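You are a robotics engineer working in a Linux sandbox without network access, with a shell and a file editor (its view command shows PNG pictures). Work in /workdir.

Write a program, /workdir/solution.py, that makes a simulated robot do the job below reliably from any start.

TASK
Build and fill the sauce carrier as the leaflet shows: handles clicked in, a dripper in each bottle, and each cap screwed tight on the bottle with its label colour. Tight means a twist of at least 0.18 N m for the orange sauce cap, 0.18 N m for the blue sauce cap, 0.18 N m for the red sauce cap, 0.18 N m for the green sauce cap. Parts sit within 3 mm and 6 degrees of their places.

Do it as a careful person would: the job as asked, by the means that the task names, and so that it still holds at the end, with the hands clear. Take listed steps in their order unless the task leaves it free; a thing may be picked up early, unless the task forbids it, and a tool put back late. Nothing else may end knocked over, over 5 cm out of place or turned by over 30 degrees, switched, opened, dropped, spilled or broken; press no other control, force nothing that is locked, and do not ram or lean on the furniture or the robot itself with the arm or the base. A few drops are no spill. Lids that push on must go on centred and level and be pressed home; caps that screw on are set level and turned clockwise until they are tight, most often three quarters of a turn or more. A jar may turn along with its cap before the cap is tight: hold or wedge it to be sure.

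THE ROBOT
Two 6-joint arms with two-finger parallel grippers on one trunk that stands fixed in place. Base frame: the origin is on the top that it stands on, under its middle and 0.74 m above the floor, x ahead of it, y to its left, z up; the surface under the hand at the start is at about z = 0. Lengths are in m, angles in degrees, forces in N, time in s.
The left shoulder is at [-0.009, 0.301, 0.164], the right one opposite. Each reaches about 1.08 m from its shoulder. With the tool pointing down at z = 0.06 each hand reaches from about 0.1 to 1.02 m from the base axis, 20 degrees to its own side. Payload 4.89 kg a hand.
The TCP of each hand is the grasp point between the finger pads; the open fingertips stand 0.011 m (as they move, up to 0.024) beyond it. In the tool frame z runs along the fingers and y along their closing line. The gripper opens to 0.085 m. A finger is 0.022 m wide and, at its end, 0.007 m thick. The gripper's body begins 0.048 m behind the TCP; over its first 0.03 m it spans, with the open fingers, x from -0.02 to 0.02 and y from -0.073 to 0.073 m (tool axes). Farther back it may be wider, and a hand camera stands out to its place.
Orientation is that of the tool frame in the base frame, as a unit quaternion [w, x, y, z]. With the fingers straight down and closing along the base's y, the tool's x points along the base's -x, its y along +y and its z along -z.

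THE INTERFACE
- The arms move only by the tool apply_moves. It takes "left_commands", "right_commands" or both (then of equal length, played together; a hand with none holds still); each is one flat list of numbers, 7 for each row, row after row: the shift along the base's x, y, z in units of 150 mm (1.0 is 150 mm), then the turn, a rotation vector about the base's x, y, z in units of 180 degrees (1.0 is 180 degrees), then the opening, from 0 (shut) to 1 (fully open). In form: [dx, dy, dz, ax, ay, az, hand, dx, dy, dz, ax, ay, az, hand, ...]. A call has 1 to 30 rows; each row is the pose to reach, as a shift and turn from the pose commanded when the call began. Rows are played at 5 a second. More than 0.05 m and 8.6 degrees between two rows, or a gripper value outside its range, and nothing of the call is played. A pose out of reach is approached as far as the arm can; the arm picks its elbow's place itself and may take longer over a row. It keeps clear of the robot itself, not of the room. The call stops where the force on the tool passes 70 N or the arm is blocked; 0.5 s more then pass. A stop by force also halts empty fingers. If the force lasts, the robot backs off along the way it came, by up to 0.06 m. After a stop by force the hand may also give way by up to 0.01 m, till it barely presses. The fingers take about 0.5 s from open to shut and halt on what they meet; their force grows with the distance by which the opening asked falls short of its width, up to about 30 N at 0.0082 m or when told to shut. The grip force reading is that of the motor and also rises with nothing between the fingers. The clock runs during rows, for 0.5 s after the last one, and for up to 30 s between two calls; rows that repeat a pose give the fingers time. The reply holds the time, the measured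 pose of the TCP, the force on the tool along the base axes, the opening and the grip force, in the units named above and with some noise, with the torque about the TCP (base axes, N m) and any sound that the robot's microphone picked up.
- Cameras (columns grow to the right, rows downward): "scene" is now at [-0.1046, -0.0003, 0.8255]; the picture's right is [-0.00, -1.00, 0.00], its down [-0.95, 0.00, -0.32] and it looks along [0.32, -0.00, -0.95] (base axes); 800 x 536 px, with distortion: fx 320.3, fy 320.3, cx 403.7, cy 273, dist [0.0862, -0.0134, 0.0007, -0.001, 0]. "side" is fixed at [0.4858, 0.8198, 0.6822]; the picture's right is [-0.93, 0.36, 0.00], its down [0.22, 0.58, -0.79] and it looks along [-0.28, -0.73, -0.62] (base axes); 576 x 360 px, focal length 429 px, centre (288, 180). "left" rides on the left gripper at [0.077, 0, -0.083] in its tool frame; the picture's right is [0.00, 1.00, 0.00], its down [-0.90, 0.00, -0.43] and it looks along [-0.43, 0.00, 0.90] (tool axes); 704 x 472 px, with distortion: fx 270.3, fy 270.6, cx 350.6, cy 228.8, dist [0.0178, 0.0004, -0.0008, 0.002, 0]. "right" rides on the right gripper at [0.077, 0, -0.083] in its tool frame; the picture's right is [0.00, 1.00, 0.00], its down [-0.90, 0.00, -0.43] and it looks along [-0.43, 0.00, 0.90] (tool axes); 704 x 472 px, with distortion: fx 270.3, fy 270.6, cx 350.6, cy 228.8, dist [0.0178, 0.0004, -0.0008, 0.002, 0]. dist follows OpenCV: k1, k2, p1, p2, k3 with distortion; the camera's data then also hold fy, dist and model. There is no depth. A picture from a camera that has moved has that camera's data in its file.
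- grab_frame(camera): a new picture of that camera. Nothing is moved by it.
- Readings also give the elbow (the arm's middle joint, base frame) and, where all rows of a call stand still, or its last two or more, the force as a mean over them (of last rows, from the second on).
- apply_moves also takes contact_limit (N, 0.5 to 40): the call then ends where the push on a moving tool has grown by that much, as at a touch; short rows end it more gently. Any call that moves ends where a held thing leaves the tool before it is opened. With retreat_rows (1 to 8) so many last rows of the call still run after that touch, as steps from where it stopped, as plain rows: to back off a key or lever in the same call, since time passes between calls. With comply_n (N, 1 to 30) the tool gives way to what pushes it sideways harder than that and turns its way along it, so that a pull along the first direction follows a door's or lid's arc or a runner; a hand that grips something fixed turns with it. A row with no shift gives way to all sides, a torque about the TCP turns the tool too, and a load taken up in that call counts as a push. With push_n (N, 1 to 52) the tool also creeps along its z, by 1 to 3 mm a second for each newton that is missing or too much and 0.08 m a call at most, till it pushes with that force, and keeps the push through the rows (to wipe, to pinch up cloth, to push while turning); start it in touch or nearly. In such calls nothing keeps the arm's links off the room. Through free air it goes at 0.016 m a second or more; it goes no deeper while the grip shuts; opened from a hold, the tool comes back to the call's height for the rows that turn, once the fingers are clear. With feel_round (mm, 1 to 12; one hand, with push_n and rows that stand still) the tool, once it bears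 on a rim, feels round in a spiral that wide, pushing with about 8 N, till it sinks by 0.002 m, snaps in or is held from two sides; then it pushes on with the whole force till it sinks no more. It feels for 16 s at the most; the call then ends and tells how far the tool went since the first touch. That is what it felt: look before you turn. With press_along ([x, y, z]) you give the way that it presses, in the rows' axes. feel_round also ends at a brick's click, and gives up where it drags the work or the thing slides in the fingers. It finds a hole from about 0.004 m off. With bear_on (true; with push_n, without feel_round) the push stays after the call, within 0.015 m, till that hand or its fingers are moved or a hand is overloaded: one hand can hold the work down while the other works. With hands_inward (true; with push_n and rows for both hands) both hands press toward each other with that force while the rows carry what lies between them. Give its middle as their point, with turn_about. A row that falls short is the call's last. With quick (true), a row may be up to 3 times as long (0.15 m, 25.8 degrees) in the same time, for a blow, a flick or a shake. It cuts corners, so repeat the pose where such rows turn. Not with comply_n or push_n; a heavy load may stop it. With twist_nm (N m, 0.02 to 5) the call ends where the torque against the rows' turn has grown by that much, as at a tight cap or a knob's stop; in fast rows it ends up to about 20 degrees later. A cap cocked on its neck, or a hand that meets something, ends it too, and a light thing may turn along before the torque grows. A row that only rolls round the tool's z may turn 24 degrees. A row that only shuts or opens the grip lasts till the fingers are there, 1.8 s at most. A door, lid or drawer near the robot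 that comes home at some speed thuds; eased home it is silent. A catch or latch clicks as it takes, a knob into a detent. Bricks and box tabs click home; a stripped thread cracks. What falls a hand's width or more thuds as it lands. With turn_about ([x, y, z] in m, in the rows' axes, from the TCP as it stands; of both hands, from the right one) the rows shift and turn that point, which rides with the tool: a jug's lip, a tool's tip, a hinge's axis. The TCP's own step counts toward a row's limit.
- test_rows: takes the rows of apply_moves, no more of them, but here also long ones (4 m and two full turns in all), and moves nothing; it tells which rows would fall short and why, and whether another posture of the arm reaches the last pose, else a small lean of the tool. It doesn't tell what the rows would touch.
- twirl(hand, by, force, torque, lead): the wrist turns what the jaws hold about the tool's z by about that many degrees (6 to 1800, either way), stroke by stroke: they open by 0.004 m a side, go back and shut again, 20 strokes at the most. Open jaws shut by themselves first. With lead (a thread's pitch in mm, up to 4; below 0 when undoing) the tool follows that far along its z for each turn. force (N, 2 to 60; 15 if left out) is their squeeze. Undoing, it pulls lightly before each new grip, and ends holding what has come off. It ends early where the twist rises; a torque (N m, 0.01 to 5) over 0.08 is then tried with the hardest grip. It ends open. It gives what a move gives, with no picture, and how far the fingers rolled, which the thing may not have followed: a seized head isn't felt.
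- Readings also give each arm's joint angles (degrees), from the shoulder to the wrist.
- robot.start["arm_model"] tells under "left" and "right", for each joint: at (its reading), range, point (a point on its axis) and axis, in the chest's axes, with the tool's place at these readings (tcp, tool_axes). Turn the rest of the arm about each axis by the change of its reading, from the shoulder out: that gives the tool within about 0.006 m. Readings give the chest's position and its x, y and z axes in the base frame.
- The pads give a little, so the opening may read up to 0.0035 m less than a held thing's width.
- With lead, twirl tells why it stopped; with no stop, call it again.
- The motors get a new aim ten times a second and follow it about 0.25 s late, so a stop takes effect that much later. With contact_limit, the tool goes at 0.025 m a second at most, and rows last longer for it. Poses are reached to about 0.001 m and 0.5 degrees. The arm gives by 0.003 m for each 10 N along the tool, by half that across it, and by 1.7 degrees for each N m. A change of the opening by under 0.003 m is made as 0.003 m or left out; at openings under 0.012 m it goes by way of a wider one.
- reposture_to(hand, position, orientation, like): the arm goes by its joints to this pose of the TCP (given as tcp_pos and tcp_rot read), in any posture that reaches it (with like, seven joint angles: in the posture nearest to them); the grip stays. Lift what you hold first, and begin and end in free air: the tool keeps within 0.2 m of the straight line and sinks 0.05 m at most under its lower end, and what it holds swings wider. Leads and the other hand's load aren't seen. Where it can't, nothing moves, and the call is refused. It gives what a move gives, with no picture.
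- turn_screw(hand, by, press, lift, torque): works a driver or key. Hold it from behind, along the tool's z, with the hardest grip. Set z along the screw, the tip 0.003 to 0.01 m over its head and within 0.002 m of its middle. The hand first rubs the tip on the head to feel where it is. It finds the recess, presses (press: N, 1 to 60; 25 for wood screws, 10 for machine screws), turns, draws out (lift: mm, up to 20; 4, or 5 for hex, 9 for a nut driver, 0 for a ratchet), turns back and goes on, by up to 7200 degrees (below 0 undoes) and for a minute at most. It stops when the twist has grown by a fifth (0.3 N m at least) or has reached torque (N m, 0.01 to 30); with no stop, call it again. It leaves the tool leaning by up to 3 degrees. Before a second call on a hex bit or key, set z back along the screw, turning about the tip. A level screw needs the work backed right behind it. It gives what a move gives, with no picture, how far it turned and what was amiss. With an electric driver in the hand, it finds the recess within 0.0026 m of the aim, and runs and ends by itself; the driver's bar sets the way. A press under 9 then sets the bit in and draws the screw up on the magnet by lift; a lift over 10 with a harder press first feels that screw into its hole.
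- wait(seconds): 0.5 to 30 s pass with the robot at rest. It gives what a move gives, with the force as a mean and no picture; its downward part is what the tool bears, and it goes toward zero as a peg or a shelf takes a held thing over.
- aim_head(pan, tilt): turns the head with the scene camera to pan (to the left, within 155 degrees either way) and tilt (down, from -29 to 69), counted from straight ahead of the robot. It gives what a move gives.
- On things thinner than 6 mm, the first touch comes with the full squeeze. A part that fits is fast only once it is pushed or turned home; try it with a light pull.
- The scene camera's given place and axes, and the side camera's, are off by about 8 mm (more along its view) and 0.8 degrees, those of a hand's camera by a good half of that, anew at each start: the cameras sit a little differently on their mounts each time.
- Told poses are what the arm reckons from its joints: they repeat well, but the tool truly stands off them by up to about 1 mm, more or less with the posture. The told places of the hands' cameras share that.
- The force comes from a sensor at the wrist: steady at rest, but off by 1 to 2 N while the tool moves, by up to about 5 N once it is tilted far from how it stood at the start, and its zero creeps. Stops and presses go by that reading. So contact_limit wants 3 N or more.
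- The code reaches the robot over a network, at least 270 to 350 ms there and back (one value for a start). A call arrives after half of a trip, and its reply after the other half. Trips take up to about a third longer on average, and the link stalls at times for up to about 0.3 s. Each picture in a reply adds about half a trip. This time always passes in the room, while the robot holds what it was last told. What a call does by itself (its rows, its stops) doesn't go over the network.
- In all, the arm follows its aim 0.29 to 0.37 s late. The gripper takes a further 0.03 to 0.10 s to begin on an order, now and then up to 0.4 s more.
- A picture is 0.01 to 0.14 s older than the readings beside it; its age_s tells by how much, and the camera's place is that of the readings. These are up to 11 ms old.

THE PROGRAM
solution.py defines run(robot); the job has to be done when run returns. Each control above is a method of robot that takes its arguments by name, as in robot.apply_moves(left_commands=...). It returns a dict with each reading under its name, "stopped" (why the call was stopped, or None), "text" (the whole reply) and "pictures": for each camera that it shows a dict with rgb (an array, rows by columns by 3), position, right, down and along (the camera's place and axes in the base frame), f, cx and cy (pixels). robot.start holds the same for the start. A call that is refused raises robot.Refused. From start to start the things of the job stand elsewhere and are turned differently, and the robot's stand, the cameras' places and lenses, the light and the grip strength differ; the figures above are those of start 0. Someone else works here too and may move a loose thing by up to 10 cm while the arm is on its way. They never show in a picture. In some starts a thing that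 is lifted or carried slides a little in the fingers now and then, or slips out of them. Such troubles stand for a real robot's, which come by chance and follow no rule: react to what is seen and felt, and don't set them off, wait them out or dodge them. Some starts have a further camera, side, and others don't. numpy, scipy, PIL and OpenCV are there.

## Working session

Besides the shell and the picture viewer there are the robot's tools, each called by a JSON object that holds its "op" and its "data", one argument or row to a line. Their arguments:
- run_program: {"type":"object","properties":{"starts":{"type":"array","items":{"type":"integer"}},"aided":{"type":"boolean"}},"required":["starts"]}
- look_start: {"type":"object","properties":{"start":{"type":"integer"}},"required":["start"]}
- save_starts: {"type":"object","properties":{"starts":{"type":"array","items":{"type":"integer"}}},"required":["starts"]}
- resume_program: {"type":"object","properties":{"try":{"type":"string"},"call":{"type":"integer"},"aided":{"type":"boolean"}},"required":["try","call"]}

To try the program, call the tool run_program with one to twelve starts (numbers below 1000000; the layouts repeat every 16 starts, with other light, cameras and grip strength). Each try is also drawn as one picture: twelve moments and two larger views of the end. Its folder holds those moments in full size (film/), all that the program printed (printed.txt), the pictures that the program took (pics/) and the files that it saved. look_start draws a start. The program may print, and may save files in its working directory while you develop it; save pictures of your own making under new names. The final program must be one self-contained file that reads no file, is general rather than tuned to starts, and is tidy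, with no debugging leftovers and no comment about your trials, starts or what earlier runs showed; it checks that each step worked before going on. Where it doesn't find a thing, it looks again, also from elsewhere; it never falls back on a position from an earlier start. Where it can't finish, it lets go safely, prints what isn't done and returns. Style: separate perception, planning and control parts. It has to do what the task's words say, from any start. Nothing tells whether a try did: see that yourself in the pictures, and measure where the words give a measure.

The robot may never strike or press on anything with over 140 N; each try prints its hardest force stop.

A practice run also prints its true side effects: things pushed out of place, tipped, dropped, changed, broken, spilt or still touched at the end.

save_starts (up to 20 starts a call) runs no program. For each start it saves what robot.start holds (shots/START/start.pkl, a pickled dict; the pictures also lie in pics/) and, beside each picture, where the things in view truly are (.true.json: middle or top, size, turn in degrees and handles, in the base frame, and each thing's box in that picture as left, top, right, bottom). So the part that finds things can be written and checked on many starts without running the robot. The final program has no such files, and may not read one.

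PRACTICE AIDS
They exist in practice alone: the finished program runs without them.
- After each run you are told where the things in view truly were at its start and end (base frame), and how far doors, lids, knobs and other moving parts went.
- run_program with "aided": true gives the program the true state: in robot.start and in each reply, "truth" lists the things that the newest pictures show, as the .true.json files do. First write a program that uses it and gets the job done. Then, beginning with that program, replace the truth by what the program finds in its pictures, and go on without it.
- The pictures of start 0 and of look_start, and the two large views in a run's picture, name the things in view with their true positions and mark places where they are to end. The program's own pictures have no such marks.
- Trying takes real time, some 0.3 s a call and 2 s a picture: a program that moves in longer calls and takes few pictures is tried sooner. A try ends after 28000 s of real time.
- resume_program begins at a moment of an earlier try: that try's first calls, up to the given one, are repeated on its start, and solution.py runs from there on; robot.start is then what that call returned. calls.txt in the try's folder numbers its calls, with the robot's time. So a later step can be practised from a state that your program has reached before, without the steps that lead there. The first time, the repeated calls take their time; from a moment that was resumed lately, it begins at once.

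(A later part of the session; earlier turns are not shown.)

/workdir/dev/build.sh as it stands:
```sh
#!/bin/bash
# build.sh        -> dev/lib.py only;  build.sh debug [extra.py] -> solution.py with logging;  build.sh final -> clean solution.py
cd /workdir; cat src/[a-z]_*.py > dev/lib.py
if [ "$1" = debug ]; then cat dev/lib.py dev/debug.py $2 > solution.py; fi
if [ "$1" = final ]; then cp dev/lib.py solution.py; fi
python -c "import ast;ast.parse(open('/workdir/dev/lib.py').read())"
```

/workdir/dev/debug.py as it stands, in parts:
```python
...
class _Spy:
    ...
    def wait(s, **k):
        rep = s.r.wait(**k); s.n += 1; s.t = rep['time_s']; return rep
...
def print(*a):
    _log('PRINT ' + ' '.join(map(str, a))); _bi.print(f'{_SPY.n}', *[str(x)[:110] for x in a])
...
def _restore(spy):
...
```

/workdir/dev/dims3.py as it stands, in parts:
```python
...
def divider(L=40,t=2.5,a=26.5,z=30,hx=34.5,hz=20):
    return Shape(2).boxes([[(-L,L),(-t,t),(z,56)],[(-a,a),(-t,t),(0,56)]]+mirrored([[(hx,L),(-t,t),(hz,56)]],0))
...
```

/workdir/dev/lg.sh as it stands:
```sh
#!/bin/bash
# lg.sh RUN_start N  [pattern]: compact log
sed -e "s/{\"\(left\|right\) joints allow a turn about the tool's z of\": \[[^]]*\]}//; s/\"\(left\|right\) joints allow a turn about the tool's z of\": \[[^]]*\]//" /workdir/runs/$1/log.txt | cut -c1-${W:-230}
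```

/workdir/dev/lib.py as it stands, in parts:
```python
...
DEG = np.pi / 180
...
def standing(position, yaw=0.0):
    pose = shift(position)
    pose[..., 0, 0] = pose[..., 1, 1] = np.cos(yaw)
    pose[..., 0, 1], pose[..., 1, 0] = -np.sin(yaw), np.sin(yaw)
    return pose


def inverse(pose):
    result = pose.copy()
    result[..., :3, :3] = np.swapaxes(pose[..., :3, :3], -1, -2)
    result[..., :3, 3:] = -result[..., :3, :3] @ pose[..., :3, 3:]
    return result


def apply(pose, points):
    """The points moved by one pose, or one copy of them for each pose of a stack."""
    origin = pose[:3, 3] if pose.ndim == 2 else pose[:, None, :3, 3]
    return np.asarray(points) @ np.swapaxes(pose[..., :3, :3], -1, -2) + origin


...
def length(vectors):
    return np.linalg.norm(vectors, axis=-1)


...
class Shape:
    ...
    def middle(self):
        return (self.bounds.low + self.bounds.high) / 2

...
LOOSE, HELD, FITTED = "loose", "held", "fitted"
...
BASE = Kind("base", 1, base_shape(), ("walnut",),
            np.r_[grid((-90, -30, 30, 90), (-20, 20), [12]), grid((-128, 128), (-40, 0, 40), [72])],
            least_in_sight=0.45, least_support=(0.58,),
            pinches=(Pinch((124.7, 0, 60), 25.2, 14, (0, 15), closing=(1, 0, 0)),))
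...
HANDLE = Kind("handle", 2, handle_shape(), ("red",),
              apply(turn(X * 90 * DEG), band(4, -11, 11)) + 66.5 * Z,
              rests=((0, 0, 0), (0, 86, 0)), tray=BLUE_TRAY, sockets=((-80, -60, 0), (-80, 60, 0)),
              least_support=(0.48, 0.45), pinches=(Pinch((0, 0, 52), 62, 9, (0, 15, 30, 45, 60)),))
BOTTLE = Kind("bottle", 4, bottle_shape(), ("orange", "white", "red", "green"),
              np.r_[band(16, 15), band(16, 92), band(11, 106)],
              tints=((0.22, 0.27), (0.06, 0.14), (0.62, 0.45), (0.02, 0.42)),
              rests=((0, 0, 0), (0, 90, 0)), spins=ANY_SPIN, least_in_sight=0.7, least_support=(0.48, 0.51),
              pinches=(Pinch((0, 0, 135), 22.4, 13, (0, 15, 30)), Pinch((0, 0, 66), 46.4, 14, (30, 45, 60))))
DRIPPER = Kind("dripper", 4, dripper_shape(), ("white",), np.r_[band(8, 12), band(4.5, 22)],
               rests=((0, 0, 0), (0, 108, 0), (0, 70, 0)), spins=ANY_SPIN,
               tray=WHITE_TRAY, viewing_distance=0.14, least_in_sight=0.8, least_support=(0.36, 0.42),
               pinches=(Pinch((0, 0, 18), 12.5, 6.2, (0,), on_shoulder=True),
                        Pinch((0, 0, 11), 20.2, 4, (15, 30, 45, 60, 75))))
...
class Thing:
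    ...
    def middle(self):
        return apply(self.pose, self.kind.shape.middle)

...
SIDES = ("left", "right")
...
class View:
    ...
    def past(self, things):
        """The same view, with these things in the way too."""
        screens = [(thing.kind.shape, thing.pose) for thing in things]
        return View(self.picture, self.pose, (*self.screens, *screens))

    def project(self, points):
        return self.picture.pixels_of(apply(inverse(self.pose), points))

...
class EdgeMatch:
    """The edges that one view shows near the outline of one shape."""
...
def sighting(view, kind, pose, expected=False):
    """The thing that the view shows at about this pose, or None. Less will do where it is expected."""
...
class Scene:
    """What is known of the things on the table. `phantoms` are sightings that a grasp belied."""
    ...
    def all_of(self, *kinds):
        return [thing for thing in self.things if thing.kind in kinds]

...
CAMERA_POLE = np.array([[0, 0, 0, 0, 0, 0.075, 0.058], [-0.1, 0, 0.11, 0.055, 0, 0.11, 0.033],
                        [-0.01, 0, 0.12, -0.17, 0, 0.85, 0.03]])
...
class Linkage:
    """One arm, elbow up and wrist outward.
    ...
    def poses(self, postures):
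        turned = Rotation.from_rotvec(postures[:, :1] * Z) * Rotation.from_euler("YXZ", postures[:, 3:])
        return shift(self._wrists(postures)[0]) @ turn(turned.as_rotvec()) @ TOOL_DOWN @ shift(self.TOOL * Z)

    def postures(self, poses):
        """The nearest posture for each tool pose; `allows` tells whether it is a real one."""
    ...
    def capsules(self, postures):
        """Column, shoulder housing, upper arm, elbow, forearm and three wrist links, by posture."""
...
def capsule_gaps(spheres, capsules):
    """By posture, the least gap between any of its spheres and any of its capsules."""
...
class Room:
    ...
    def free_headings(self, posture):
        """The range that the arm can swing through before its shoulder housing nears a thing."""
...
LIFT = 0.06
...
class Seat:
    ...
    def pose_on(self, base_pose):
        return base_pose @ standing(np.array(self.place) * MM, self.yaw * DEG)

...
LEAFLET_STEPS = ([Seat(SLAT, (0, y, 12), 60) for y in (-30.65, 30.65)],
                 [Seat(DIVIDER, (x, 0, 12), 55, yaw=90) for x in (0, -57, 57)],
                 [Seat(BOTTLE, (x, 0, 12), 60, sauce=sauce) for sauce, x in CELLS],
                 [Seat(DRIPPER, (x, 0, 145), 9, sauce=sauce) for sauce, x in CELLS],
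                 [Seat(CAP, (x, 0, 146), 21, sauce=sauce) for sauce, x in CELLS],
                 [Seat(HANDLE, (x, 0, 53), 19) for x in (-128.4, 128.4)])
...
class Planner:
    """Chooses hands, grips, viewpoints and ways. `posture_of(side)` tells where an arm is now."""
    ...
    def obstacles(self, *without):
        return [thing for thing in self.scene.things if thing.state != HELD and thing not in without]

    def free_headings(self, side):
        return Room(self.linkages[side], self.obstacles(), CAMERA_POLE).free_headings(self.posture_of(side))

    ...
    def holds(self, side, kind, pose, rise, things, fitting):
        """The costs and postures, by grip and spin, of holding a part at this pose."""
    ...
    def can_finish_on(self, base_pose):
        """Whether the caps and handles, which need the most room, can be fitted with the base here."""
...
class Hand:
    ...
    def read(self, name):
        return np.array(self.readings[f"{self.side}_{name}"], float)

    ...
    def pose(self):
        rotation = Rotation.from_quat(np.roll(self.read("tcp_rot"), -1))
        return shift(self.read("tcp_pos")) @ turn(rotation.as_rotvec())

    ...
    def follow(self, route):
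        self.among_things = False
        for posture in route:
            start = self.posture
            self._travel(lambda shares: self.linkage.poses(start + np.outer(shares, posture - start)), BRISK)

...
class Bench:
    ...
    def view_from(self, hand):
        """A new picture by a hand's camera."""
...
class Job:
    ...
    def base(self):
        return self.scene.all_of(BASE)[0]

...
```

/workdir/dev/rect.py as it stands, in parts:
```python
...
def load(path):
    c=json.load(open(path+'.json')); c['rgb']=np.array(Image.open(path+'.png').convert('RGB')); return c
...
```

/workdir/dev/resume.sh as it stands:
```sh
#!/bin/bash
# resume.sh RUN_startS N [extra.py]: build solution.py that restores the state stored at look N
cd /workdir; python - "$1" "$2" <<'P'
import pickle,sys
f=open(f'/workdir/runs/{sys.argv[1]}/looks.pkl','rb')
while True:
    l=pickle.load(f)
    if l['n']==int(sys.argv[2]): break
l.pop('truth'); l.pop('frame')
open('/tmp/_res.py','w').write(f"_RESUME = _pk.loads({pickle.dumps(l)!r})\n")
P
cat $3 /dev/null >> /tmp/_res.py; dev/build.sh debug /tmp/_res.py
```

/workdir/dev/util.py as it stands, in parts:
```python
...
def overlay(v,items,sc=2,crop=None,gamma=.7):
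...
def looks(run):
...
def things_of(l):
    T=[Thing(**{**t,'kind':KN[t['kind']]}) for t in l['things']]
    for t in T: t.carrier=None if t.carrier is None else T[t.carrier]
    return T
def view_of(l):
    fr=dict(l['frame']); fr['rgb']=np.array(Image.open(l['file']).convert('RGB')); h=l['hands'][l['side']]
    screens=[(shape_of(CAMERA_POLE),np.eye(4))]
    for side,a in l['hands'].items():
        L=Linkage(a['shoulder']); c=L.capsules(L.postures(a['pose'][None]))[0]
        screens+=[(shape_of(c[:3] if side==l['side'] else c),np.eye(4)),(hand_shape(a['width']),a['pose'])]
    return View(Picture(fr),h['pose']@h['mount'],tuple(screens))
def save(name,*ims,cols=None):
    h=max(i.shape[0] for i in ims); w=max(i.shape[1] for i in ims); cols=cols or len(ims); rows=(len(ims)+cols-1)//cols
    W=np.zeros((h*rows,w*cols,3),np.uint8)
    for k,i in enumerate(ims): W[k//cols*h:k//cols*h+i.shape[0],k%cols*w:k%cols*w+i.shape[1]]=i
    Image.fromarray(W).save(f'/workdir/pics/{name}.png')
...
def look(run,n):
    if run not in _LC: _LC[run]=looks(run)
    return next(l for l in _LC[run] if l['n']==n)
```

View /workdir/pics/a.png

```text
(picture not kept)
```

```bash
cd /workdir && cat > /tmp/x.py <<'E'
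def _resume(spy):
    job = _restore(spy); hand = job.hands['right']; a = hand.posture; b = np.array([1.44, .23, .34, 0, 0, -.98])
    for s in np.linspace(0, 1, 7)[1:]:
        hand.follow([a + s * (b - a)])
        job.bench.view_from(hand)
        x = [x for x in spy.truth if 'pepper' in x['name'] and 'bottle' in x['name']][0]
        _bi.print(round(s, 2), (apply(inverse(hand.pose), x['centre']) * 1000).round(1), x['yaw'], x.get('tilt'), round(np.arccos(hand.load.pose[2, 2]) / DEG), hand.width, hand.read('grip_force'))
    for k in range(2):
        spy.wait(seconds=10); job.bench.view_from(hand)
        x = [x for x in spy.truth if 'pepper' in x['name'] and 'bottle' in x['name']][0]
        _bi.print((apply(inverse(hand.pose), x['centre']) * 1000).round(1), x['yaw'], x.get('tilt'))
E
dev/resume.sh 017_start0 208 /tmp/x.py
```

```text
(no output)
```

{"op": "resume_program", "data": {
  "try": "017_start0",
  "call": 208,
  "aided": true
}}

```text
start 0: the program ran to its end; ended at 555 s after 10 calls; force stops 0; side effects: none; picture: runs/018_start0/film.png
truly, at the start (base frame, m): sauce carrier base middle [0.23, -0.019, 0.036], turned -34.0 degrees; notched side slat middle [0.406, 0.3, 0.032], turned -90.0 degrees; notched side slat middle [0.348, 0.3, 0.032], turned -90.0 degrees; divider middle [0.286, 0.388, 0.032], turned -90.0 degrees; divider middle [0.286, 0.3, 0.032], turned -90.0 degrees; divider middle [0.286, 0.212, 0.032], turned -90.0 degrees; comeback sauce bottle middle [0.25, -0.36, 0.075], turned -90.0 degrees; white dripper middle [0.39, -0.21, 0.015], turned -90.0 degrees; ranch sauce bottle middle [0.39, -0.36, 0.075], turned -90.0 degrees; white dripper middle [0.32, -0.21, 0.015], turned -90.0 degrees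; hot pepper sauce bottle middle [-0.048, -0.181, 0.023], turned 44.0 degrees; white dripper middle [0.25, -0.21, 0.015], turned -90.0 degrees; green tomato sauce bottle middle [0.32, -0.36, 0.075], turned -90.0 degrees; white dripper middle [0.18, -0.21, 0.015], turned -90.0 degrees; wire carrier handle middle [0.206, 0.36, 0.041], turned 0.0 degrees; wire carrier handle middle [0.206, 0.24, 0.041], turned 0.0 degrees
truly, at the end (base frame, m): sauce carrier base middle [0.229, -0.004, 0.036], turned -46.0 degrees; notched side slat middle [0.251, 0.017, 0.04], turned -46.0 degrees; notched side slat middle [0.207, -0.026, 0.04], turned -46.0 degrees; divider middle [0.189, 0.036, 0.04], turned -136.0 degrees; divider middle [0.268, -0.046, 0.04], turned -136.0 degrees; divider middle [0.229, -0.004, 0.04], turned -136.0 degrees; comeback sauce bottle middle [0.17, 0.057, 0.083], turned -2.0 degrees; white dripper middle [0.39, -0.21, 0.015], turned -90.0 degrees; ranch sauce bottle middle [0.209, 0.016, 0.083], turned -16.0 degrees; white dripper middle [0.32, -0.21, 0.015], turned -90.0 degrees; hot pepper sauce bottle middle [-0.123, -0.202, 0.023], turned 98.0 degrees; white dripper middle [0.25, -0.21, 0.015], turned -90.0 degrees; green tomato sauce bottle middle [0.32, -0.36, 0.075], turned -90.0 degrees; white dripper middle [0.18, -0.21, 0.015], turned -90.0 degrees; wire carrier handle middle [0.206, 0.36, 0.041], turned 0.0 degrees; wire carrier handle middle [0.206, 0.24, 0.041], turned 0.0 degrees
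0.17 [ 4.9 -0.3  5.8] 114.0 85 85 0.0448 30.2
0.33 [ 4.9 -0.3  5.9] 159.0 78 78 0.0448 29.4
0.5 [ 5.1 -0.6  6. ] 172.0 72 72 0.0448 29.5
0.67 [ 4.3 -0.   6.2] 179.0 66 66 0.0448 29.9
^^^^^^^^^^^^^^^^^^^^^^^^^^^^^^^^^^^^^
  File "solution.py", line 1696, in _travel
    if self.send([difference(pose, self.pose) for pose in poses], **options):
       ~~~~~~~~~^^^^^^^^^^^^^^^^^^^^^^^^^^^^^^^^^^^^^^^^^^^^^^^^^^^^^^^^^^^^
  File "solution.py", line 1674, in send
    self._check_load()
    ~~~~~~~~~~~~~~~~^^
  File "solution.py", line 1685, in _check_load
    raise Setback(f"the {part.kind.name} slipped out of the fingers")
<run_path>.Setback: the bottle slipped out of the fingers

calls 218 sim 555 cpu 2
```

```bash
cd /workdir && W=260 dev/lg.sh 018_start0 | grep " mv " | tail -2; cd dev; python - <<'E'
from util import *
l=look('017_start0',208); h=l['hands']['right']; L=Linkage(h['shoulder']); a=L.postures(h['pose'][None])[0]; b=np.array([1.44, .23, .34, 0, 0, -.98])
P=np.linspace(a,b,11); pts=apply(L.poses(P),apply(h['load_pose'],BOTTLE.shape.extremes)); S=np.dstack([pts,0*pts[...,:1]])
print(capsule_gaps(S,L.capsules(P)[:,:5]),capsule_gaps(S,CAMERA_POLE)); print(L.poses(P)[:,2,3])
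E
cd ..; grep -h -B3 "slipped" runs/01[67]_start*/log.txt | grep -E " mv |slipped" | cut -c1-150
```

```text
216 552   mv r n3  p[ -43.3 -181.9  197.5] w44.8 F[ 0.  -0.2 -2.8] T[0.02 0.02 0.  ] 
218 555   mv r n3  p[ -42.8 -178.4  228.9] w0.0 F[-0.2  0.   0.3] T[ 0.01 -0.02  0.01] {'stopped': 'stopped in row 3 (right hand): the held thing left the tool; the commanded pose is now the measured one', 'heard': 'thud', 'stopped in row 3 (right hand)': 'the
[0.12 0.12 0.12 0.13 0.13 0.14 0.15 0.15 0.15 0.16 0.16] [0.09 0.1  0.1  0.11 0.12 0.13 0.13 0.13 0.12 0.11 0.1 ]
[0.09 0.1  0.12 0.13 0.15 0.17 0.19 0.2  0.22 0.24 0.26]
285 509   mv l n9 {'contact_limit': 6} p[456.8 449.9  60.8] w20.0 F[ 0.1 -0.6 -0.1] T[0.07 0.04 0.02] 
286 511   mv l n2  p[456.8 449.9  60.9] w6.0 F[-0.4 -0.7  0.1] T[0.16 0.01 0.05] 
287 513   mv l n5  p[456.6 449.9 120.9] w0.0 F[ 0.  -0.6 -1.2] T[0.06 0.01 0.02] {'stopped': 'stopped in row 5 (left hand): the held thing left the to
287 513 PRINT Setback: the slat slipped out of the fingers.
50 164   mv l n1  p[396.8 450.3  59.7] w20.4 F[-0.2  0.5  0. ] T[-0.08 -0.02  0.01] 
51 165   mv l n2  p[396.8 450.4  59.7] w6.0 F[-0.4  0.6  0.2] T[-0.09 -0.06  0.  ] 
52 167   mv l n5  p[396.8 450.5 120.2] w0.0 F[-0.7  0.3  0.2] T[-0.04 -0.09 -0.01] {'stopped': 'stopped in row 5 (left hand): the held thing left the 
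52 167 PRINT Setback: the slat slipped out of the fingers.
209 548   mv r n12  p[ -43.  -173.   260.6] w0.0 F[-0.2  0.   0.3] T[ 0.   -0.02  0.01] {'stopped': 'stopped in row 12 (right hand): the held thing le
209 548 PRINT Setback: the bottle slipped out of the fingers.
56 149   mv l n10 {'contact_limit': 6} p[346.9 899.8  59.6] w20.0 F[0.6 0.  0.5] T[-0.03  0.1   0.  ] 
57 151   mv l n2  p[346.8 899.8  59.6] w6.0 F[0.5 0.2 0.6] T[-0.09  0.06  0.02] 
58 153   mv l n5  p[346.6 899.7 117.5] w0.0 F[ 0.6 -0.3 -0.4] T[ 0.    0.08 -0.01] {'stopped': 'stopped in row 5 (left hand): the held thing left the 
58 153 PRINT Setback: the slat slipped out of the fingers.
```

```bash
cd /workdir; W=170 dev/lg.sh 017_start15 | awk '/ insert /{c++} c==1' | grep -v route | sed "s/{'stopped.*/STOP/; s/{'contact_limit': 5}//" | head -30;  W=170 dev/lg.sh 017_start15 | grep -m2 "pick_up"
```

```text
43 121 insert left slat(0, -30.65, 12) [-0.  0.  0.]
44 121   inhand slat [-0.14  0.   -0.22  0.    0.1   0.  ] sup0.89 true-est[-0.4  0.7 -0.5] yaw-90.0 tilt0
44 121   update cpu0.1 
45 123   mv l n2  p[397.4 549.3 160.4] w6.1 F[-0.2  0.3 -0.5] T[-0.05 -0.02 -0.02] 
46 128   mv l n17  p[323.4 223.8 150.1] w6.1 F[ 0.3  0.5 -0.4] T[-0.08  0.04  0.01] 
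47 128   inhand slat [0.96 0.   1.17 0.   0.64 0.  ] sup0.55 true-est[ 1.6 -0.2 -1.2] yaw156.0 tilt0
47 128   update cpu1.3 
47 128   closeup True < base [336.2 251.3   0. ] y-24.1 up1.00 loose> moved[ 0.8  -0.61 -0.17] sup0.72 true-est[-0.2  0.7 -0. ] yaw-24.0 tilt0 cpu0.2
48 131   mv l n3  p[324.5 223.7 143.5] w6.1 F[0.  0.1 0.2] T[-0.02 -0.01  0.  ] 
48 131 lower_load left [323.7 223.3  12. ] 0.0630
49 133   mv l n4  p[324.9 222.6 132.6] w6.1 F[-0.1  0.5 -0.3] T[-0.08 -0.03  0.  ] 
50 134   mv l n1  p[323.7 223.3 132.7] w6.1 F[ 0.1  0.4 -0.1] T[-0.07  0.01  0.  ] 
51 136   mv l n1  p[324.7 223.3 132. ] w6.1 F[ 0.2  0.1 -0.1] T[-0.01  0.03  0.  ] 
52 137   mv l n1  p[324.4 223.2 131.9] w6.1 F[-0.2 -0.1 -0.2] T[ 0.   -0.04  0.  ] 
53 142   mv l n21  p[324.2 223.3  97.1] w6.1 F[-0.5  0.2 -0.7] T[-0.02  0.    0.  ] STOP
53 142   lower_load -> 0.0277 cpu0.0
54 143   mv l n2  p[324.1 223.4 100.8] w6.1 F[-0.4 -0.2 -0.1] T[ 0.02 -0.06  0.  ] 
54 143 lower_load left [324.3 223.9  12. ] 0.0307
55 144   mv l n2  p[324.6 223.4  99.7] w6.1 F[-1.7  1.2 -0.2] T[0.01 0.   0.05] 
56 146   mv l n1  p[324.9 223.4 100.1] w6.1 F[-0.8  0.5 -0.6] T[-0.01  0.    0.07] 
57 148   mv l n25  p[324.6 223.2  96.6] w6.1 F[-0.2 -0.1 -0.8] T[0.03 0.07 0.01] STOP
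57 148   lower_load -> 0.0272 cpu0.0
58 149   mv l n2  p[324.7 223.3 100. ] w6.1 F[-0.5 -0.3 -0.9] T[ 0.04 -0.06 -0.01] 
58 149 lower_load left [323.1 223.9  12. ] 0.0302
59 150   mv l n2  p[324.7 223.3 100. ] w6.1 F[-0.3 -0.2 -0.8] T[-0.01 -0.03  0.01] 
60 152   mv l n1  p[323.5 224.   99.7] w6.1 F[ 2.6 -0.4  0.5] T[-0.03  0.07 -0.04] 
61 153   mv l n1  p[323.4 223.9  99.5] w6.1 F[ 0.4  0.2 -0.3] T[-0.05  0.03 -0.02] 
62 154   mv l n1  p[323.5 223.2  99.3] w6.1 F[-0.7  0.8 -0.1] T[0.05 0.06 0.02] 
63 155   mv l n1  p[323.5 223.1  99. ] w6.1 F[-0.2  0.  -0.4] T[-0.03 -0.04  0.04] 
64 157   mv l n25  p[323.8 223.3  93.2] w6.1 F[-0.6  0.4 -0.1] T[-0.05 -0.06  0.  ] STOP
30 86 pick_up < slat [397.4 550.8   4. ] y90.1 up1.00 loose> T(left w6 lean0 c0.63)
76 180 pick_up < slat [455.2 549.7   4. ] y89.8 up1.00 loose> T(left w6 lean0 c0.52)
```

```bash
cd /workdir && W=170 dev/lg.sh 017_start5 | awk '/ insert /{c++} c>=2' | grep -v -E "route|lower_load left|update| n2  p" | sed "s/{'stopped.*/STOP/; s/{'contact_limit': 5}//" | grep -E "STOP|closeup|inhand|pick_up|Setb" | head -24
```

```text
54 118   inhand slat [-0.4   0.    0.12  0.   -0.6   0.  ] sup0.76 true-est[ 0.2  0.2 -0.2] yaw-90.0 tilt0
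57 125   inhand slat [ 0.15  0.   -0.24  0.    0.12  0.  ] sup0.51 true-est[ 0.3 -1.   0.3] yaw160.0 tilt1
57 125   closeup True < base [321.2 119.7   0. ] y-20.0 up1.00 loose> moved[0.38 1.09 0.17] sup0.65 true-est[-1.2 -1.7 -0. ] yaw-20.0 tilt0 cpu0.4
63 136   mv l n21  p[331.7 148.8 121.2] w6.0 F[-0.8  0.5 -0.5] T[-0.07 -0.11  0.  ] STOP
70 148   mv l n19  p[332.  148.1  97.4] w6.0 F[-0.7  0.1  1. ] T[-0.13 -0.2  -0.05] STOP
77 158   mv l n26  p[331.5 149.   98.3] w6.0 F[-0.5 -0.6 -0.2] T[ 0.1  -0.05  0.  ] STOP
83 166   mv l n26  p[330.9 148.1  97.3] w6.0 F[ 0.2  0.2 -0.6] T[ 0.   -0.03 -0.07] STOP
88 173   mv l n26  p[332.4 147.5  97.3] w6.0 F[-0.5  0.  -0.6] T[-0.01 -0.09  0.  ] STOP
91 176   inhand slat [ -9.76   0.    -1.51   0.   -15.53   0.  ] sup0.49 true-est[-0.5  0.3  0.3] yaw160.0 tilt15
91 176   closeup True < base [320.5 120.2   0. ] y-20.2 up1.00 loose> moved[-0.61  0.53 -0.2 ] sup0.53 true-est[-0.5 -1.2 -0. ] yaw-20.0 tilt0 cpu0.4
95 191   mv l n21  p[336.1 147.4  67.1] w6.0 F[-0.4 -0.3  0.5] T[-0.03 -0.26  0.02] STOP
97 195 pick_up < divider [334.5 362.3   4. ] y90.1 up1.00 loose> T(left w5 lean0 c0.54)
99 200   closeup True < divider [334.7 362.9   4. ] y89.7 up1.00 loose> moved[ 0.2   0.61 -0.44] sup0.53 true-est[ 0.3 -0.9  0. ] yaw-90.0 tilt0 cpu0.7
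104 209   inhand divider [-0.58  0.    0.15  0.   -1.02  0.  ] sup0.71 true-est[ 0.1 -1.   1. ] yaw-90.0 tilt0
107 214   inhand divider [-0.02  0.   -0.17  0.   -0.13  0.  ] sup0.78 true-est[-0.2 -0.8 -0.1] yaw-110.0 tilt1
107 214   closeup True < base [320.  120.6   0. ] y-20.1 up1.00 loose> moved[0.01 0.03 0.01] sup0.70 true-est[ 0.  -0.6 -0. ] yaw-20.0 tilt0 cpu0.8
115 233   mv l n20  p[320.6 121.9  83. ] w4.8 F[-0.2 -0.2  0.8] T[ 0.07 -0.05  0.  ] STOP
118 237   mv l n16  p[320.6 121.7  83.1] w4.8 F[ 0.2 -0.1  0.6] T[0.02 0.01 0.  ] STOP
122 243   mv l n16  p[319.8 121.3  82.9] w4.8 F[0.  0.4 0.6] T[-0.05 -0.03  0.  ] STOP
129 252   mv l n16  p[319.2 120.4  83.1] w4.8 F[0.2 0.2 0.2] T[-0.03 -0.01 -0.01] STOP
132 257   mv l n16  p[321.2 120.8  82.8] w4.8 F[-0.4  0.   0.6] T[ 0.   -0.09  0.01] STOP
135 261   inhand divider [ 6.76  0.   -0.    0.   -1.81  0.  ] sup0.47 true-est[ 3.1  6.1 -9.1] yaw-110.0 tilt0
135 261   closeup True < base [319.6 120.9   0. ] y-20.2 up1.00 loose> moved[ 0.  0. -0.] sup0.73 true-est[ 0.4 -0.9 -0. ] yaw-20.0 tilt0 cpu0.7
142 275   mv l n20  p[322.8 130.1 113.4] w4.8 F[-0.5 -0.7  0.9] T[ 0.11 -0.1   0.01] STOP
```

```bash
cd /workdir
cat >> dev/util.py <<'E'
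def planner_of(l):
    sc=Scene(); sc.things=things_of(l); L={a:Linkage(h['shoulder']) for a,h in l['hands'].items()}
    post={a:L[a].postures(h['pose'][None])[0] for a,h in l['hands'].items()}
    P=Planner(sc,L,lambda a:post[a]); P.post=post; return sc,P
E
grep -E "update cpu.* [+~-]<" runs/017_start6/log.txt | grep -o -E "^[0-9]+|[+~-]<[a-z]* bottle[^>]*>(s[0-9.]*)?" | tr '\n' ' ' | cut -c1-900; echo; W=250 dev/lg.sh 017_start9 | awk '$1>=217' | head -12; cd dev; python - <<'E'
from util import *
L=looks('017_start6'); ims=[]
for l in L[2:24]:
    v=view_of(l); T=things_of(l); P=standing([.243,.105,0]); cv=v.past([t for t in T if not t.doubted])
    m=EdgeMatch(cv,BOTTLE.shape,P,1); x=sighting(cv,BOTTLE,P,True)
    if m.in_sight>.3: print(l['n'],round(m.in_sight,2),round(length(v.eye-P[:3,3]),2),x and (round(x.support,2),x.tint))
print([(t.sauce,t.tint,t.middle) for t in T if t.kind is BOTTLE])
E
```

```text
8 +<red bottle [300.  190.5   4. ] y0.0 up1.00 loose>s0.67 20 23 +<green bottle [369.1 188.8   4. ] y0.0 up1.00 loose>s0.69 +<blue bottle [439.1 189.5   4. ] y0.0 up1.00 loose>s0.69 27 

217 481   mv l n11  p[329.  280.  159.5] w36.8 F[0.  0.7 0.6] T[-0.1  -0.01  0.01] 
218 481   update cpu3.0 +< dripper [229.8 339.6   4. ] y0.0 up1.00 loose>s0.55 true-est[0.2 0.4 0. ] yaw-90.0 tilt0 +< dripper [299.5 339.9   4. ] y0.0 up1.00 loose>s0.52 true-est[0.5 0.1 0. ] yaw-90.0 tilt0
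218 481 transfer < dripper [229.8 339.6   4. ] y0.0 up1.00 loose> [224.5 602.  145. ] 0.0310
218 481   transfer -> T(right w12.5 lean0 c0.84) cpu3.0
218 481 pick_up < dripper [229.8 339.6   4. ] y0.0 up1.00 loose> T(right w12.5 lean0 c0.84)
218 481 stand_before right < dripper [229.8 339.6   4. ] y0.0 up1.00 loose> [-0.  -0.  36.2] 0.0265
218 481 route [-0.03  0.27  0.24  0.    0.    0.55] [2.62 0.36 0.42 0.   0.   0.  ] 0.0368 []
218 481   route -> None cpu7.5
218 481 PRINT Setback: the left arm has no free way.
218 481 recover 
218 481 find base dripper
218 481 transfer < dripper [229.8 339.6   4. ] y0.0 up1.00 loose> [224.5 602.  145. ] 0.0310
23 0.9 0.47 (np.float64(0.59), array([0.88, 0.36], dtype=float32))
25 0.76 0.59 (np.float64(0.57), array([0.89, 0.32], dtype=float32))
34 1.0 0.37 (np.float64(0.65), array([0.73, 0.57], dtype=float32))
38 0.87 0.42 (np.float64(0.51), array([1.01, 0.48], dtype=float32))
49 0.52 0.72 None
54 1.0 0.37 (np.float64(0.58), array([0.88, 0.59], dtype=float32))
66 1.0 0.51 (np.float64(0.69), array([0.94, 0.37], dtype=float32))
77 1.0 0.49 (np.float64(0.58), array([1.  , 0.46], dtype=float32))
88 0.64 0.48 None
[('red', array([0.48, 0.48], dtype=float32), array([0.3 , 0.19, 0.08])), ('green', array([0.  , 0.67], dtype=float32), array([0.37, 0.19, 0.08])), ('blue', array([0.11, 0.16], dtype=float32), array([0.44, 0.19, 0.08]))]
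```

```bash
cd /workdir/dev; python - <<'E'
from util import *
l=looks('017_start15')[-1]; sc,P=planner_of(l); base=sc.all_of(BASE)[0]; h=[t for t in sc.all_of(HANDLE) if t.state==LOOSE][0]
print(base.pose[:3,3],h.doubted,[P.free_headings(s) for s in SIDES],P.can_finish_on(base.pose))
seat=LEAFLET_STEPS[-1][0]; th=P.obstacles(h)
for s in SIDES:
    print(s,P.holds(s,HANDLE,h.pose,LIFT,th,True)[0].T,'\n',P.holds(s,HANDLE,seat.pose_on(base.pose),.041,th,True)[0].T)
l=looks('017_start4')[-1]; sc,P=planner_of(l); d=[t for t in sc.all_of(DRIPPER) if t.state==LOOSE][0]; print(d.pose,d.middle)
for s in SIDES:
    print(s,P.holds(s,DRIPPER,d.pose,LIFT,P.obstacles(d),False)[0].min(1))
    print(s,P.holds(s,DRIPPER,standing([.3,-.3,.004]),LIFT,P.obstacles(d),False)[0].min(1))
print([x for x in l['truth'] if 'dripper' in x['name']][0])
c=min(looks('017_start4')[-22:],key=lambda l:length(l['hands'][l['side']]['pose'][:3,3]-d.middle)); v=view_of(c); x,y=v.project(d.middle); im=overlay(v,[(DRIPPER.shape,d.pose)],5,(x-70,y-47,x+70,y+47),1.5)
l=looks('017_start2')[-1]; sc,P=planner_of(l); b=[t for t in sc.all_of(BOTTLE) if t.state==LOOSE][0]; print(b.pose,b.middle)
for s in SIDES: print(s,P.holds(s,BOTTLE,b.pose,LIFT,P.obstacles(b),False)[0].min(1))
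c=min(looks('017_start2'),key=lambda l:length(l['hands'][l['side']]['pose'][:2,3]-b.middle[:2])); v=view_of(c)
save('a',im,overlay(v,[(BOTTLE.shape,b.pose)],1))
E
```

```text
[0.34 0.25 0.  ] False [[np.float64(-2.9321531433504737), np.float64(0.821664712433509)], [np.float64(-2.9321531433504737), np.float64(2.9321531433504737)]] False
left [[ inf  inf  inf  inf  inf  inf  inf 1.37 1.76]
 [ inf 1.37  inf  inf  inf  inf  inf  inf  inf]] 
 [[ inf  inf  inf  inf  inf  inf  inf  inf  inf]
 [ inf  inf  inf  inf 0.19  inf  inf  inf  inf]]
right [[inf inf inf inf inf inf inf inf inf]
 [inf inf inf inf inf inf inf inf inf]] 
 [[inf inf inf inf inf inf inf inf inf]
 [inf inf inf inf inf inf inf inf inf]]
[[-0.   -1.    0.01  0.39]
 [-0.31  0.01  0.95 -0.19]
 [-0.95  0.   -0.31  0.02]
 [ 0.    0.    0.    1.  ]] [ 0.39 -0.18  0.01]
left [inf inf inf inf inf inf inf inf inf inf inf]
left [0.25  inf  inf 1.49 1.05 0.6  0.6  1.05 1.49  inf  inf]
right [inf inf inf inf inf inf inf inf inf inf inf]
right [0.25  inf  inf 1.49 1.05 0.6  0.6  1.05 1.49  inf  inf]
{'name': 'white dripper', 'centre': [0.39, -0.179, 0.014], 'size': [0.02, 0.02, 0.022], 'yaw': 64.0, 'tilt': 110, 'foot_top_z': [-0.001, 0.028]}
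[[-0.    0.98 -0.18  0.05]
 [-0.   -0.18 -0.98  0.2 ]
 [-1.    0.    0.    0.02]
 [ 0.    0.    0.    1.  ]] [0.04 0.13 0.02]
left [inf inf inf inf inf inf inf inf inf inf inf]
right [inf inf inf inf inf inf inf inf inf inf inf]
```

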